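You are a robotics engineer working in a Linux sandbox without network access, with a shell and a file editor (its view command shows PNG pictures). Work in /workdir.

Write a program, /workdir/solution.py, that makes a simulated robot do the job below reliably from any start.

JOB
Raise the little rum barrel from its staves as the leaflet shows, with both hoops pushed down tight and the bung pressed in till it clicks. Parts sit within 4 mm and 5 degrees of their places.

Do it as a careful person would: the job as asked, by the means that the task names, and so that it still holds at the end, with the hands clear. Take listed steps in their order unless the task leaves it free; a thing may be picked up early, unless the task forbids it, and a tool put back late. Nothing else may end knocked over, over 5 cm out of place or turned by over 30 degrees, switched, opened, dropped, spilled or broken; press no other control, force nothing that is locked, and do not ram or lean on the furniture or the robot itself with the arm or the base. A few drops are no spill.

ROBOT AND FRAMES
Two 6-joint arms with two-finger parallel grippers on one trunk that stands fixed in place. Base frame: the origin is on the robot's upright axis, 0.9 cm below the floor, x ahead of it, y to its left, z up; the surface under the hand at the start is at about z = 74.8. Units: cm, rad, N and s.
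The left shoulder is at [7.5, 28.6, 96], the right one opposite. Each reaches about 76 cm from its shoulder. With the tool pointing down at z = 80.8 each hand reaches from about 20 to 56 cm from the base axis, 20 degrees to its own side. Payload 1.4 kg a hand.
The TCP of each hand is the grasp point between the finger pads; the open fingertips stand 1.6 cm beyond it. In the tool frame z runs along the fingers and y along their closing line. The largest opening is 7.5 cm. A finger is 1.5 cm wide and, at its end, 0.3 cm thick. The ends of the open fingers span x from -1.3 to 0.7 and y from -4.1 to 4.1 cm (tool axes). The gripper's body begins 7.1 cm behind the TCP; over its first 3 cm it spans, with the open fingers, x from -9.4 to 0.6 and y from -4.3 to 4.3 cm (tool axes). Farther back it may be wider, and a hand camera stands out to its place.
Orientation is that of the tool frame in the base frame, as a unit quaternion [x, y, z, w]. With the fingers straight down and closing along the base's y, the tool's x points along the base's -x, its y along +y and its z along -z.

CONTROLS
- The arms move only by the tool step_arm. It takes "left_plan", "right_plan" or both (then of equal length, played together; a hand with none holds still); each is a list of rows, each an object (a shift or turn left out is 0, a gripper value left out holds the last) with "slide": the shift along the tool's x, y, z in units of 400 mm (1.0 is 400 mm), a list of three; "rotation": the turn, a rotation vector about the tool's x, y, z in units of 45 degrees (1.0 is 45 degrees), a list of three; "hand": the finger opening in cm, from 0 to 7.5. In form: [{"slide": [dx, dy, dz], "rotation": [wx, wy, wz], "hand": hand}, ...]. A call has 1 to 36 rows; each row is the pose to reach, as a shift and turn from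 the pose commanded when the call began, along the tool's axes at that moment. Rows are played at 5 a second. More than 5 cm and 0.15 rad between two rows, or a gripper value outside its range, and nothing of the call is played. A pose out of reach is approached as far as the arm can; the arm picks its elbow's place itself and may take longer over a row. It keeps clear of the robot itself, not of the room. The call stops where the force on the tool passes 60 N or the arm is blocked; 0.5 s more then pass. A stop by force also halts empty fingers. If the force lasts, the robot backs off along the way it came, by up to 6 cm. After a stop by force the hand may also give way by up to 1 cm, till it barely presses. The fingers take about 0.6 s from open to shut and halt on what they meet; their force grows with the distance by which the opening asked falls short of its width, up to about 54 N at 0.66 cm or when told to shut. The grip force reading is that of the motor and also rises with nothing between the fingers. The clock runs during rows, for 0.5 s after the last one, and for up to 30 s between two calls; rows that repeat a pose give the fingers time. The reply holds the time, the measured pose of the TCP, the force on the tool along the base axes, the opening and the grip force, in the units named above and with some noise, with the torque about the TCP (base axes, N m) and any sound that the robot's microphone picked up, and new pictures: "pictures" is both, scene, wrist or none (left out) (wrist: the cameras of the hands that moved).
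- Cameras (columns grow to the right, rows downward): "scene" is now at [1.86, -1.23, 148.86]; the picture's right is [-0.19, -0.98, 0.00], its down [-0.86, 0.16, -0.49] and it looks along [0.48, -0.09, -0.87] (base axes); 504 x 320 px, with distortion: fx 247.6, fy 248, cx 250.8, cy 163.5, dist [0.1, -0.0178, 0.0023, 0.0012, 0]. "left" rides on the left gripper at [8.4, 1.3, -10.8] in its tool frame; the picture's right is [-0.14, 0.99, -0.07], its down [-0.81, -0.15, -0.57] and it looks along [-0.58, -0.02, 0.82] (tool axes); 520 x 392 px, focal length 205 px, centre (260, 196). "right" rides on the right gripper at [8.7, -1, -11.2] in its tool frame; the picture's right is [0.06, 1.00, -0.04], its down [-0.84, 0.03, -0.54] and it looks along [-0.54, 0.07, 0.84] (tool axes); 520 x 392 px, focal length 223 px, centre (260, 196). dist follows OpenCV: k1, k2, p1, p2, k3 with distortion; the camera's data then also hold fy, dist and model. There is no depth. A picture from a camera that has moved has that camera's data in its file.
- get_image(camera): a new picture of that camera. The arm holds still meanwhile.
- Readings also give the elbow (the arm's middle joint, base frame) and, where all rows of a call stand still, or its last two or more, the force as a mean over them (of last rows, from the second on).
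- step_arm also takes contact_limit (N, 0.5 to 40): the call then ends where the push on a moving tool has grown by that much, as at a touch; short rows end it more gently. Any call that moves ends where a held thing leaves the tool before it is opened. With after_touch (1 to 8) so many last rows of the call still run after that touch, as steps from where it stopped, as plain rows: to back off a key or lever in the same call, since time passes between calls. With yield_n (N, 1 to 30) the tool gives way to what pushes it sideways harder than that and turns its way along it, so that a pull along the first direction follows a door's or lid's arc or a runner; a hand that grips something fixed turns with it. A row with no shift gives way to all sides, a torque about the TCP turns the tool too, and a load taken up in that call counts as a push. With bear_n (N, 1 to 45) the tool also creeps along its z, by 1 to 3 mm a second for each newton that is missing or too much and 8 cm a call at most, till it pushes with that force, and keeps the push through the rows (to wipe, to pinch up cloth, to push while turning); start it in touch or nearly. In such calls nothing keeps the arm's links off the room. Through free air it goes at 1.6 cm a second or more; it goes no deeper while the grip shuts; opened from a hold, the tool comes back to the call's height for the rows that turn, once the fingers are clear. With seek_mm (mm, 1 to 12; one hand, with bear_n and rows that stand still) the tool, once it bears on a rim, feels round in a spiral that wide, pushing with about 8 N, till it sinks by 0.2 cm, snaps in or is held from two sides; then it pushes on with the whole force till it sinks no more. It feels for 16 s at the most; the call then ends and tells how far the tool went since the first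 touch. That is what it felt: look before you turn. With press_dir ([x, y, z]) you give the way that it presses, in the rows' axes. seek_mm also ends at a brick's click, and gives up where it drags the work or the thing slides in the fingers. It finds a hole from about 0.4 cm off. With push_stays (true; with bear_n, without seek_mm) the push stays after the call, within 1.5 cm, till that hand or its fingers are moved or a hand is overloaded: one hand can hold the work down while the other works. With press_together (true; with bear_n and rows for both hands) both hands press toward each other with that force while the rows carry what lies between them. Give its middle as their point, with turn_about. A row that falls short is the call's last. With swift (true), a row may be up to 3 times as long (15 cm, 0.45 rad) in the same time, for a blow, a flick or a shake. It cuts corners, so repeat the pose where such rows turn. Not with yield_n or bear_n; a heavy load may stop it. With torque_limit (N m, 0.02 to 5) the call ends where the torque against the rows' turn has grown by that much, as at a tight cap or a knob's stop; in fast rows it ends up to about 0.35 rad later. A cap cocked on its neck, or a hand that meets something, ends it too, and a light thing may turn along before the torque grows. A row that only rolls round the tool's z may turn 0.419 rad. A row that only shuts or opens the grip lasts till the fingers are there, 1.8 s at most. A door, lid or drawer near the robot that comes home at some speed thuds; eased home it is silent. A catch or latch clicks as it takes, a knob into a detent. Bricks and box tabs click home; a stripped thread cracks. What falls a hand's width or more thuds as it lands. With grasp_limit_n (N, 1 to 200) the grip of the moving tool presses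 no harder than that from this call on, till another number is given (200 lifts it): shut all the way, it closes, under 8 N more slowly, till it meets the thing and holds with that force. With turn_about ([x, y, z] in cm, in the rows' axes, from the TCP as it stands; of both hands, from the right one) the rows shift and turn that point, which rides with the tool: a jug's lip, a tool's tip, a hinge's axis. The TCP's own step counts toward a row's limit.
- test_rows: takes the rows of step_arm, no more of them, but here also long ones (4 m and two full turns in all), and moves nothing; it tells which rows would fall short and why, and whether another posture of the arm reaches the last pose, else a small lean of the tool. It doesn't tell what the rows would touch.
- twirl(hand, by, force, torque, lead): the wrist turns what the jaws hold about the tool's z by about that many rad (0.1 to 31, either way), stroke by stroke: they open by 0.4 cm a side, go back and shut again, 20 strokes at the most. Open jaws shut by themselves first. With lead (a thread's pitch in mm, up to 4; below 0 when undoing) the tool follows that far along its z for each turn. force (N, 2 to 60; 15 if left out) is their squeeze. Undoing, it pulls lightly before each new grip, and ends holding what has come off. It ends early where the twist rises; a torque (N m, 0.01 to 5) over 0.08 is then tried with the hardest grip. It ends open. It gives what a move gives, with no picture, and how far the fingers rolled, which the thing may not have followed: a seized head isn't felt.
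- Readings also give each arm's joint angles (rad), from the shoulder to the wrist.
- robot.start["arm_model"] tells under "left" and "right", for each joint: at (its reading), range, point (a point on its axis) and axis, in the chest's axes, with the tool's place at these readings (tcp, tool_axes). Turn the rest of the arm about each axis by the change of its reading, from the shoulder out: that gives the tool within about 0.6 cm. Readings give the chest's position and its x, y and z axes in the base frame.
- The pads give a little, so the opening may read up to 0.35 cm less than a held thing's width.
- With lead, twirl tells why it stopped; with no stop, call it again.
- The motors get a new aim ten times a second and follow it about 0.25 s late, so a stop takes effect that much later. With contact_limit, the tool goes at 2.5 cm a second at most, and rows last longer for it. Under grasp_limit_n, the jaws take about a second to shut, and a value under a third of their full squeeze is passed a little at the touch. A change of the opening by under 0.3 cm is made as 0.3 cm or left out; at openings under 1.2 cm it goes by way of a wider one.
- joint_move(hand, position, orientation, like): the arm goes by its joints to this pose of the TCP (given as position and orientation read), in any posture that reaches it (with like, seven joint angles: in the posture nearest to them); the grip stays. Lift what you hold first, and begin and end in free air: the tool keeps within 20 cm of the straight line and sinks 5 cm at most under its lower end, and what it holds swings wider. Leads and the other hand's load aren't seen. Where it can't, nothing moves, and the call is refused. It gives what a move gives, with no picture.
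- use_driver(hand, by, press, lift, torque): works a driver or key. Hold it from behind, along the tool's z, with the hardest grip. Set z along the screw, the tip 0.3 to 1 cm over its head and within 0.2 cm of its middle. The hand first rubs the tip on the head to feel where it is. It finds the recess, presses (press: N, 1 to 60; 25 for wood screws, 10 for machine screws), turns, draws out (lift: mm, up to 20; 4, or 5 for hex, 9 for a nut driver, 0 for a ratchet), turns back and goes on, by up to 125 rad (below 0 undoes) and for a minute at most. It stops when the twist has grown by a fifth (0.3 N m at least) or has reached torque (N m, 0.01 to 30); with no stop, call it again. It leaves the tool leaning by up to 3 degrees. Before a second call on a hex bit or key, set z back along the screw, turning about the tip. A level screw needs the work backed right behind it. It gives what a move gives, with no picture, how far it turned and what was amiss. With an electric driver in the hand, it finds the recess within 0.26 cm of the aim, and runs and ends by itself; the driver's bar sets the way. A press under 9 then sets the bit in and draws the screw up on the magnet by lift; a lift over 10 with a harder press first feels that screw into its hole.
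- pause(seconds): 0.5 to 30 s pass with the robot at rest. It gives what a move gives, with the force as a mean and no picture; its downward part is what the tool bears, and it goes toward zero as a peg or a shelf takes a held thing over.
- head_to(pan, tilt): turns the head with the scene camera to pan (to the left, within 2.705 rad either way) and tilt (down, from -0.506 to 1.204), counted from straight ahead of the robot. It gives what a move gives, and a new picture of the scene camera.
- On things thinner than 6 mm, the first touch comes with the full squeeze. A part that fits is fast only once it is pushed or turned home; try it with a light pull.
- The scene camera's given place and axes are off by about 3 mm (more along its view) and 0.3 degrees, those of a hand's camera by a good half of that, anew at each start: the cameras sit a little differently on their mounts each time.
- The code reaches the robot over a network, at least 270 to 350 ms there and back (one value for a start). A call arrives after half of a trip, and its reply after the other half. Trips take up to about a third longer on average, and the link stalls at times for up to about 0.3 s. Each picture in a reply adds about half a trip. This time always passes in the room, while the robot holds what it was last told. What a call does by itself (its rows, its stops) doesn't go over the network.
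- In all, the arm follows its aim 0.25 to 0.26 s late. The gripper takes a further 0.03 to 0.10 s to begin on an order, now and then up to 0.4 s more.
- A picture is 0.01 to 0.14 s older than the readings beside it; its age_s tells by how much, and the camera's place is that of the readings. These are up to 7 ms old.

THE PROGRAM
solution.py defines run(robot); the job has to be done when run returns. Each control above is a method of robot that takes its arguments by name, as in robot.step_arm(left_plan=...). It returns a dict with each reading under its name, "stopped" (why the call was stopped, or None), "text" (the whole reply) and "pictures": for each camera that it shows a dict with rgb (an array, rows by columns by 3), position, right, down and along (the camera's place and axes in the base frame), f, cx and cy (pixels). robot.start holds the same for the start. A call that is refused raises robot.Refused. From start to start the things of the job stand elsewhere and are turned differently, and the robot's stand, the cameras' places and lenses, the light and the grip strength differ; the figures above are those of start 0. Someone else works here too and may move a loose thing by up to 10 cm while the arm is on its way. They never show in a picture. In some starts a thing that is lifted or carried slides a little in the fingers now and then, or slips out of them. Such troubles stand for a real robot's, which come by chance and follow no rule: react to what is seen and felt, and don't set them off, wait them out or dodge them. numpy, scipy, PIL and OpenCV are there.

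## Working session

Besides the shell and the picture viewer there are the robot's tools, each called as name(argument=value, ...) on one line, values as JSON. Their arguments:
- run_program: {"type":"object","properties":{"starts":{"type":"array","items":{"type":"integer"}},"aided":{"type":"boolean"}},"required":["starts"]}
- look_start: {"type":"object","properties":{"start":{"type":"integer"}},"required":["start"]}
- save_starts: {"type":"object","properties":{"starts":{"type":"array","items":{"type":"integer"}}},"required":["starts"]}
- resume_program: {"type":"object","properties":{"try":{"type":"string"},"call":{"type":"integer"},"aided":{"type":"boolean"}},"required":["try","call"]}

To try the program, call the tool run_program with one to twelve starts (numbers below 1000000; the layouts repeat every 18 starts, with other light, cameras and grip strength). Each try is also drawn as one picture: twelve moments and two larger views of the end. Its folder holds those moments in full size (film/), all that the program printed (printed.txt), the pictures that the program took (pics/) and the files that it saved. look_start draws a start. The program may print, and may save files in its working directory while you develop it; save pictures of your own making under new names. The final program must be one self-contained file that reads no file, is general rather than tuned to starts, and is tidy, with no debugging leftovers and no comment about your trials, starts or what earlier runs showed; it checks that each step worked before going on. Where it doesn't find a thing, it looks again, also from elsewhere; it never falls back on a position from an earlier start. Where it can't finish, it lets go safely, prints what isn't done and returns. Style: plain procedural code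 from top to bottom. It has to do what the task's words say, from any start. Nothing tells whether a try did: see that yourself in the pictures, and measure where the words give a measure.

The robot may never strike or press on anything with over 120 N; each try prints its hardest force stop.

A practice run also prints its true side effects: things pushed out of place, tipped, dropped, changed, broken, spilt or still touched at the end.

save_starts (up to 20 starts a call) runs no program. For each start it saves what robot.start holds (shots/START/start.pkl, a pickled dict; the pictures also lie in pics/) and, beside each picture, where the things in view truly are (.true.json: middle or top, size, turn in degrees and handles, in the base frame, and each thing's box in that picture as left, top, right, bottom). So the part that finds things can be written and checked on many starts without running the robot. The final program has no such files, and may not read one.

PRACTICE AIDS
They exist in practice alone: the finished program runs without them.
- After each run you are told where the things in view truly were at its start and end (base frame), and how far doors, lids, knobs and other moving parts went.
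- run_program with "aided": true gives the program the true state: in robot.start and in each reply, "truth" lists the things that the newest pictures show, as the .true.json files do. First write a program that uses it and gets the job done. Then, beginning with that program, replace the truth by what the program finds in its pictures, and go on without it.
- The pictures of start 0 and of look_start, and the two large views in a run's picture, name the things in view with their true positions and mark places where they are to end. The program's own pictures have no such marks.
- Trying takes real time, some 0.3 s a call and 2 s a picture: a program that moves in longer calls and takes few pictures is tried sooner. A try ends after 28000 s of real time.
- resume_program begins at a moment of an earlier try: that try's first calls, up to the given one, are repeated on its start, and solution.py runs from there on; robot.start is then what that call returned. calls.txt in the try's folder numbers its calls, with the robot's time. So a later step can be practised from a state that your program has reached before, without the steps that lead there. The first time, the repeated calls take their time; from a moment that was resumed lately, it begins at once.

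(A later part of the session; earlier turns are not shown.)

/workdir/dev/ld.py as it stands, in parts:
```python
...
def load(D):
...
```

```bash
cd /workdir && cat dev/ld.py dev/t7.py dev/det.sh dev/mont.py dev/exp.py solution.py; ls runs runs/005_start0 runs/005_start0/pics
```

```text
import glob,pickle,sys,time,types
for _f in sorted(glob.glob('/workdir/src/*.py')): exec(compile(open(_f).read(),_f,'exec'))
np.set_printoptions(precision=2,suppress=True,linewidth=170)
def load(D):
    st,log=pickle.load(open(f'/workdir/runs/{D}/log.pkl','rb'))
    w=new_world(types.SimpleNamespace(start=st)); views=[]; th={}
    for l in log:
        note_readings(w,l['r'])
        if l['r'].get('pictures'):
            views.append(new_view(w,l['h'],l['r']['pictures'][l['h']]))
            for t in l['r']['truth']: th[t['name'],tuple(t['centre'])]=t
    return w,views,list(th.values())
SS=[0,1,2,5,8,9,11,12,13,14,16,17]
def overlay(w,view,things,sc=3,crop=None,reach=2):
    im=cv2.resize(view['rgb'][...,::-1],None,fx=sc,fy=sc,interpolation=cv2.INTER_CUBIC); F=faces_in_view(w,view,things)
    for t in things:
        m=edge_matches(w,view,F,t,reach)
        if m:
            ok=(m['quality']*(abs(m['offset'])<1)).max(1)>.15
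            for p,o in zip(m['spots'],ok): cv2.circle(im,tuple(np.round(((p+.5)*sc-.5)*4).astype(int)),4,(0,255,0) if o else (255,0,255),-1,cv2.LINE_8,2)
    if crop is not None:
        c=pixels(view,apply(inverse(view['T']),crop[0]))*sc; im=cv2.getRectSubPix(im,crop[1],tuple(np.round(c)+.5))
    return im
def sheet(ims,cols,name='/workdir/pics/m.png'):
    h=max(i.shape[0] for i in ims);w_=max(i.shape[1] for i in ims)
    M=np.zeros((h*((len(ims)+cols-1)//cols),w_*cols,3),np.uint8)
    for k,i in enumerate(ims): M[h*(k//cols):h*(k//cols)+i.shape[0],w_*(k%cols):w_*(k%cols)+i.shape[1]]=i
    cv2.imwrite(name,M)
KIND={'barrel foot':'foot','barrel head':'head','barrel bung':'bung'}
def from_truth(w,t):
    k=KIND.get(t['name'],t['name']); c=np.array(t['centre']); y=np.radians(t['yaw']); s=w['size']
    if k=='leaflet': return []
    if k.endswith('stave'):
        return [dict(kind=k,T=shift(*c)@spin(EZ,y+np.pi/2+f)@spin(EY,np.pi/2)@spin(EZ,r)@shift(0.6*s-(1.75*s if k[0]=='t' else 0))) for f in (0,np.pi) for r in ([0] if k[0]=='o' else [np.pi])]
    if k in ('foot','head','bung','wide hoop','small hoop'): c[2]=t['foot_top_z'][0]
    return [dict(kind=k,T=shift(*c)@spin(EZ,y))]
exec(open('/workdir/dev/ld.py').read())
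import os
def getcal(s):
    f=f'/tmp/cal{s}.pkl'
    if not os.path.exists(f):
        w,V,th=load(glob.glob(f'/workdir/runs/01[01]_start{s}')[0].split('/')[-1]); calibrate(w,V); pickle.dump((w,V,th),open(f,'wb'))
    return pickle.load(open(f,'rb'))
def check(w,th):
    K=[t for t in known(w) if t['kind']!='leaflet']; out=[]
    def mid(t):
        q=SHAPES[t['kind']]['quads'].reshape(-1,3); return apply(t['T'],w['size']*(q.min(0)+q.max(0))/2)
    L=([t for t in th if t['name']=='leaflet']+th)[0]; P=np.array([mid(t) for t in K]); P0=P.copy(); th=[t for t in th if t['name']!='leaflet']; Q=np.array([t['centre'] for t in th])
    same=np.array([[KIND.get(t['name'],t['name']).replace('tap','oak')==k['kind'].replace('tap','oak') for k in K] for t in th])
    for lim in (4,1.2,.6,.6):
        D=norm(Q[:,None]-P)+99*~same; j=D.argmin(1); ok=D.min(1)<lim
        R=Rotation.align_vectors(Q[ok]-Q[ok].mean(0),P[j[ok]]-P[j[ok]].mean(0))[0]; P=R.apply(P-P[j[ok]].mean(0))+Q[ok].mean(0)
    l=the(w,'leaflet')['T']; k=norm(P0-l[:3,3]).argmin(); out.append('%s'%np.round(apply(inverse(shift(*L['centre'])@spin(EZ,np.radians(L['yaw']+90))),l[:3,3]+P[k]-P0[k])[:2]+[L['size'][1]/2,0],1))
    for t,d,k in zip(th,D.min(1),j):
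        if d>.6: out.append('%s@%s t%d d%.1f'%(t['name'],t['centre'],t['tilt'],d))
        elif t['name'].endswith('stave'):
            y=K[k]['T'][:3,1]; a=(np.degrees(np.arctan2(y[1],y[0]))-t['yaw']+180)%360-180; tl=np.degrees(np.arccos(K[k]['T'][2,2]))
            if (abs(a)>20 and abs(y[2])<.7) or abs(tl-t['tilt'])>2.5 or K[k]['kind']!=t['name']: out.append('FLIP? %s@%s %d t%d/%d'%(t['name'],t['centre'],a,tl,t['tilt']))
    return out
if __name__=='__main__':
  for s in map(int,sys.argv[2:]):
    w,V,th=getcal(s); t=time.time(); w['dbg']=[]; first_sight(w,V)
    print(s,'%.0fs'%(time.time()-t),'size %.3f'%(w['size']*16.4/[t['size'][0] for t in th if t['name']=='barrel foot'][0]),check(w,th))
    if sys.argv[1]=='v': print('   ',' | '.join(k[:7]+' '+' '.join('%d/%d'%(100*g[0],100*g[1])+('/%d'%(100*g[2]) if g[2] else '') for g in G) for k,G in w['dbg']))
    if sys.argv[1]=='s': print('    ',' '.join('%d'%(100*t['support']) for t in w['things']),'ends',np.sort(np.array(w['dbg'][-2][1])[:,0])[:3],'tap',w['dbg'][-1][1][0])
    for v in V: v.pop('like')
    pickle.dump((w,V,th),open(f'/tmp/det{s}.pkl','wb'))
cd /workdir; python3 dev/t7.py $1 0 1 2 3 4 5 6 7 8 > /tmp/a.txt 2>&1 & python3 dev/t7.py $1 9 10 11 12 13 14 15 16 17 >/tmp/b.txt 2>&1; wait; cat /tmp/a.txt /tmp/b.txt
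import sys,cv2,numpy as np
out,cols,sc=sys.argv[1],int(sys.argv[2]),float(sys.argv[3])
ims=[]
for f in sys.argv[4:]:
    rot=f.endswith('@'); f=f.rstrip('@'); crop=None
    if ':' in f: f,crop=f.split(':'); crop=list(map(int,crop.split(',')))
    im=cv2.imread(f)
    if crop: im=im[crop[1]:crop[3],crop[0]:crop[2]]
    if rot: im=im[::-1,::-1]
    ims.append(cv2.resize(im,None,fx=sc,fy=sc,interpolation=cv2.INTER_CUBIC if sc>1 else cv2.INTER_AREA))
h=max(i.shape[0] for i in ims);w=max(i.shape[1] for i in ims)
M=np.zeros((h*((len(ims)+cols-1)//cols),w*cols,3),np.uint8)
for k,i in enumerate(ims): M[h*(k//cols):h*(k//cols)+i.shape[0],w*(k%cols):w*(k%cols)+i.shape[1]]=i
cv2.imwrite(out,M)
from kin import *
import pickle
OFF={'left':np.radians([1.21,-0.6,1.0,-0.4,1.36,1.38]),'right':np.radians([0,-.1,0,2.9,1.84,-3.92])}
LAG=np.array([3.5,12,9,8,8,7])/1000
S=dict(log=[],Q={},r=None,robot=None)
DOWN=np.diag([-1.,1,-1])
def init(robot):
    S['robot']=robot
    for h in ['left','right']:
        S['Q'][h]=np.array([-0.2,0.0,1.5,1.2,1.57,0])
        T=fk(h,S['Q'][h]); S['r']=robot.joint_move(hand=h,position=T[:3,3].tolist(),orientation=Ro.from_matrix(T[:3,:3]).as_quat().tolist())
        S['X'+h]=inv(readT(robot.start,h))@camT(robot.start['pictures'][h])
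def goq(h,q,pic=True,hold=1,hand=None,**kw):
    Q=S['Q'];T0=fk(h,Q[h]); n=1
    while True:
        Ts=[fk(h,Q[h]+(q-Q[h])*k/n) for k in range(n+1)]
        if all(np.linalg.norm((inv(a)@b)[:3,3])<4 and np.linalg.norm(rvec((inv(a)@b)[:3,:3]))<0.14 for a,b in zip(Ts,Ts[1:])): break
        n+=1
    rows=[dict(slide=((inv(T0)@T)[:3,3]/40).tolist(),rotation=(rvec((inv(T0)@T)[:3,:3])/(np.pi/4)).tolist()) for T in Ts[1:]+[Ts[-1]]*hold]
    if hand is not None: rows[0]['hand']=hand
    r=S['robot'].step_arm(**{h+'_plan':rows},pictures='wrist' if pic else 'none',**kw)
    S['log'].append(dict(h=h,q=q.copy(),q0=Q[h],r=r)); Q[h]=q.copy(); S['r']=r
    if r['stopped']: print(r['stopped'])
    return r
def go(h,T,**kw):
    q=ik(h,T)-OFF[h]; d=q-ik(h,readT(S['r'],h))
    return goq(h,q+LAG*np.clip(d/.003,-1,1),**kw)
def now(h): return fk(h,ik(h,readT(S['r'],h))+OFF[h])
PTS=np.array([[0,4,2,1],[0,-4,2,1],[-9,4,-7,1],[-9,-4,-7,1],[11,0,-10,1]]).T
def view(h,tg,dirn,dist,zmin,rng=np.random.default_rng(0),clear=None):
    best=None;X=S['X'+h];dirn=np.array(dirn)/np.linalg.norm(dirn)
    for R in Ro.random(12000,random_state=1).as_matrix():
        ray=R@X[:3,:3]@[0,-rng.uniform(.1,.45),1];ray/=np.linalg.norm(ray)
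        if ray@dirn<.9: continue
        for d in dist+np.arange(0,12.):
            T=pose(R,np.array(tg)-ray*d-R@X[:3,3])
            if (T@PTS)[2].min()<zmin or not ok(h,T,.12): continue
            if clear and not clear(T): continue
            c=d/15+np.arccos(ray@dirn)*3+.03*abs(ik(h,T)-S['Q'][h]).sum()
            if best is None or c<best[0]: best=(c,T)
            break
def hop(h,T,z=96):
    def up(T):
        for d in np.arange(max(z-T[2,3],0),-1,-1):
            U=T.copy();U[2,3]+=max(d,0)
            if ok(h,U,.1): return U
        return T
    go(h,up(now(h)),pic=False,hold=0);go(h,up(T));return go(h,T)
def save(): pickle.dump((S['robot'].start,S['log']),open('log.pkl','wb'))
def show(h,tag):
    r=S['r'];print(tag,np.round(now(h)[:3,3],2),r[h+'_opening'],r[h+'_grasp_force'],r[h+'_wrist_force'],[l for l in r['text'].split('\n') if not l.startswith(('left','right','chest','head','clock'))])
import sys; sys.path.insert(0,'/workdir/dev')
from exp import *
SUR=[[0.89, -0.14, 1.63, 1.3, 1.6, 0.88], [-0.44, -0.21, 2.13, 1.01, 0.9, 1.86], [-0.42, -0.06, 1.89, 1.3, 1.41, -0.33],[0.9, 0.15, 1.86, 0.75, 2.32, -1.83], [0.64, 0.74, 0.84, 1.3, 1.79, -1.89], [0.05, 0.47, 1.28, 1.42, 1.98, -1.83], [-0.31, 0.28, 1.4, 1.13, 1.53, -1.88],[-0.47, -0.24, 1.88, 0.93, 1.57, -1.68]]
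def run(robot):
    init(robot)
    for h in ['left','right']:
        for q in SUR:
            T=fk(h,np.array(q))
            r=robot.joint_move(hand=h,position=T[:3,3].tolist(),orientation=Ro.from_matrix(T[:3,:3]).as_quat().tolist())
            S['Q'][h]=np.array(q); goq(h,S['Q'][h],hold=0)
    save()
runs:
002_start1
003_start0
004_start0
005_start0
006_start15
006_start7
007_start7
008_start7
009_start7
010_start0
010_start1
010_start11
010_start12
010_start13
010_start14
010_start16
010_start17
010_start2
010_start5
010_start8
010_start9
011_start10
011_start15
011_start3
011_start4
011_start6
011_start7

runs/005_start0:
calls.txt
film
film.png
pics
printed.txt
solution.py

runs/005_start0/pics:
000_left.json
000_left.png
000_right.json
000_right.png
000_scene.json
000_scene.png
002_right.json
002_right.png
004_right.json
004_right.png
007_right.json
007_right.png
009_right.json
009_right.png
011_right.json
011_right.png
014_right.json
014_right.png
016_right.json
016_right.png
019_right.json
019_right.png
021_right.json
021_right.png
023_right.json
023_right.png
```

View /workdir/start0/pics/000_scene.png

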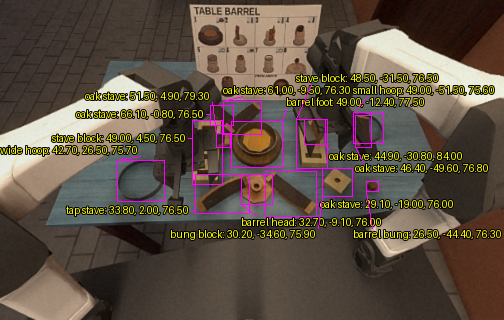

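```bash
cd /workdir && ls -la pics; python3 - <<'E'
import json,glob
for f in sorted(glob.glob('shots/0/pics/*.true.json'))[:3]:
    print(f)
    for t in json.load(open(f)): print('  ',str(t)[:260])
    break
E
```

```text
total 6668
drwxr-xr-x 2 agent agent    4096 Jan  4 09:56 .
drwxr-xr-x 8 agent agent    4096 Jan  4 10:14 ..
-rw-r--r-- 1 agent agent 2124049 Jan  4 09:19 all0.png
-rw-r--r-- 1 agent agent 2092152 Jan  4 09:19 all1.png
-rw-r--r-- 1 agent agent 1972056 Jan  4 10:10 m.png
-rw-r--r-- 1 agent agent  623523 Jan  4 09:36 m2.png
shots/0/pics/000_left.true.json
   time_s
   things
```

```bash
cd /workdir && python3 dev/mont.py pics/m.png 3 0.8 runs/005_start0/pics/00[2479]_right.png runs/005_start0/pics/01[14]_right.png
```

```text
(no output)
```

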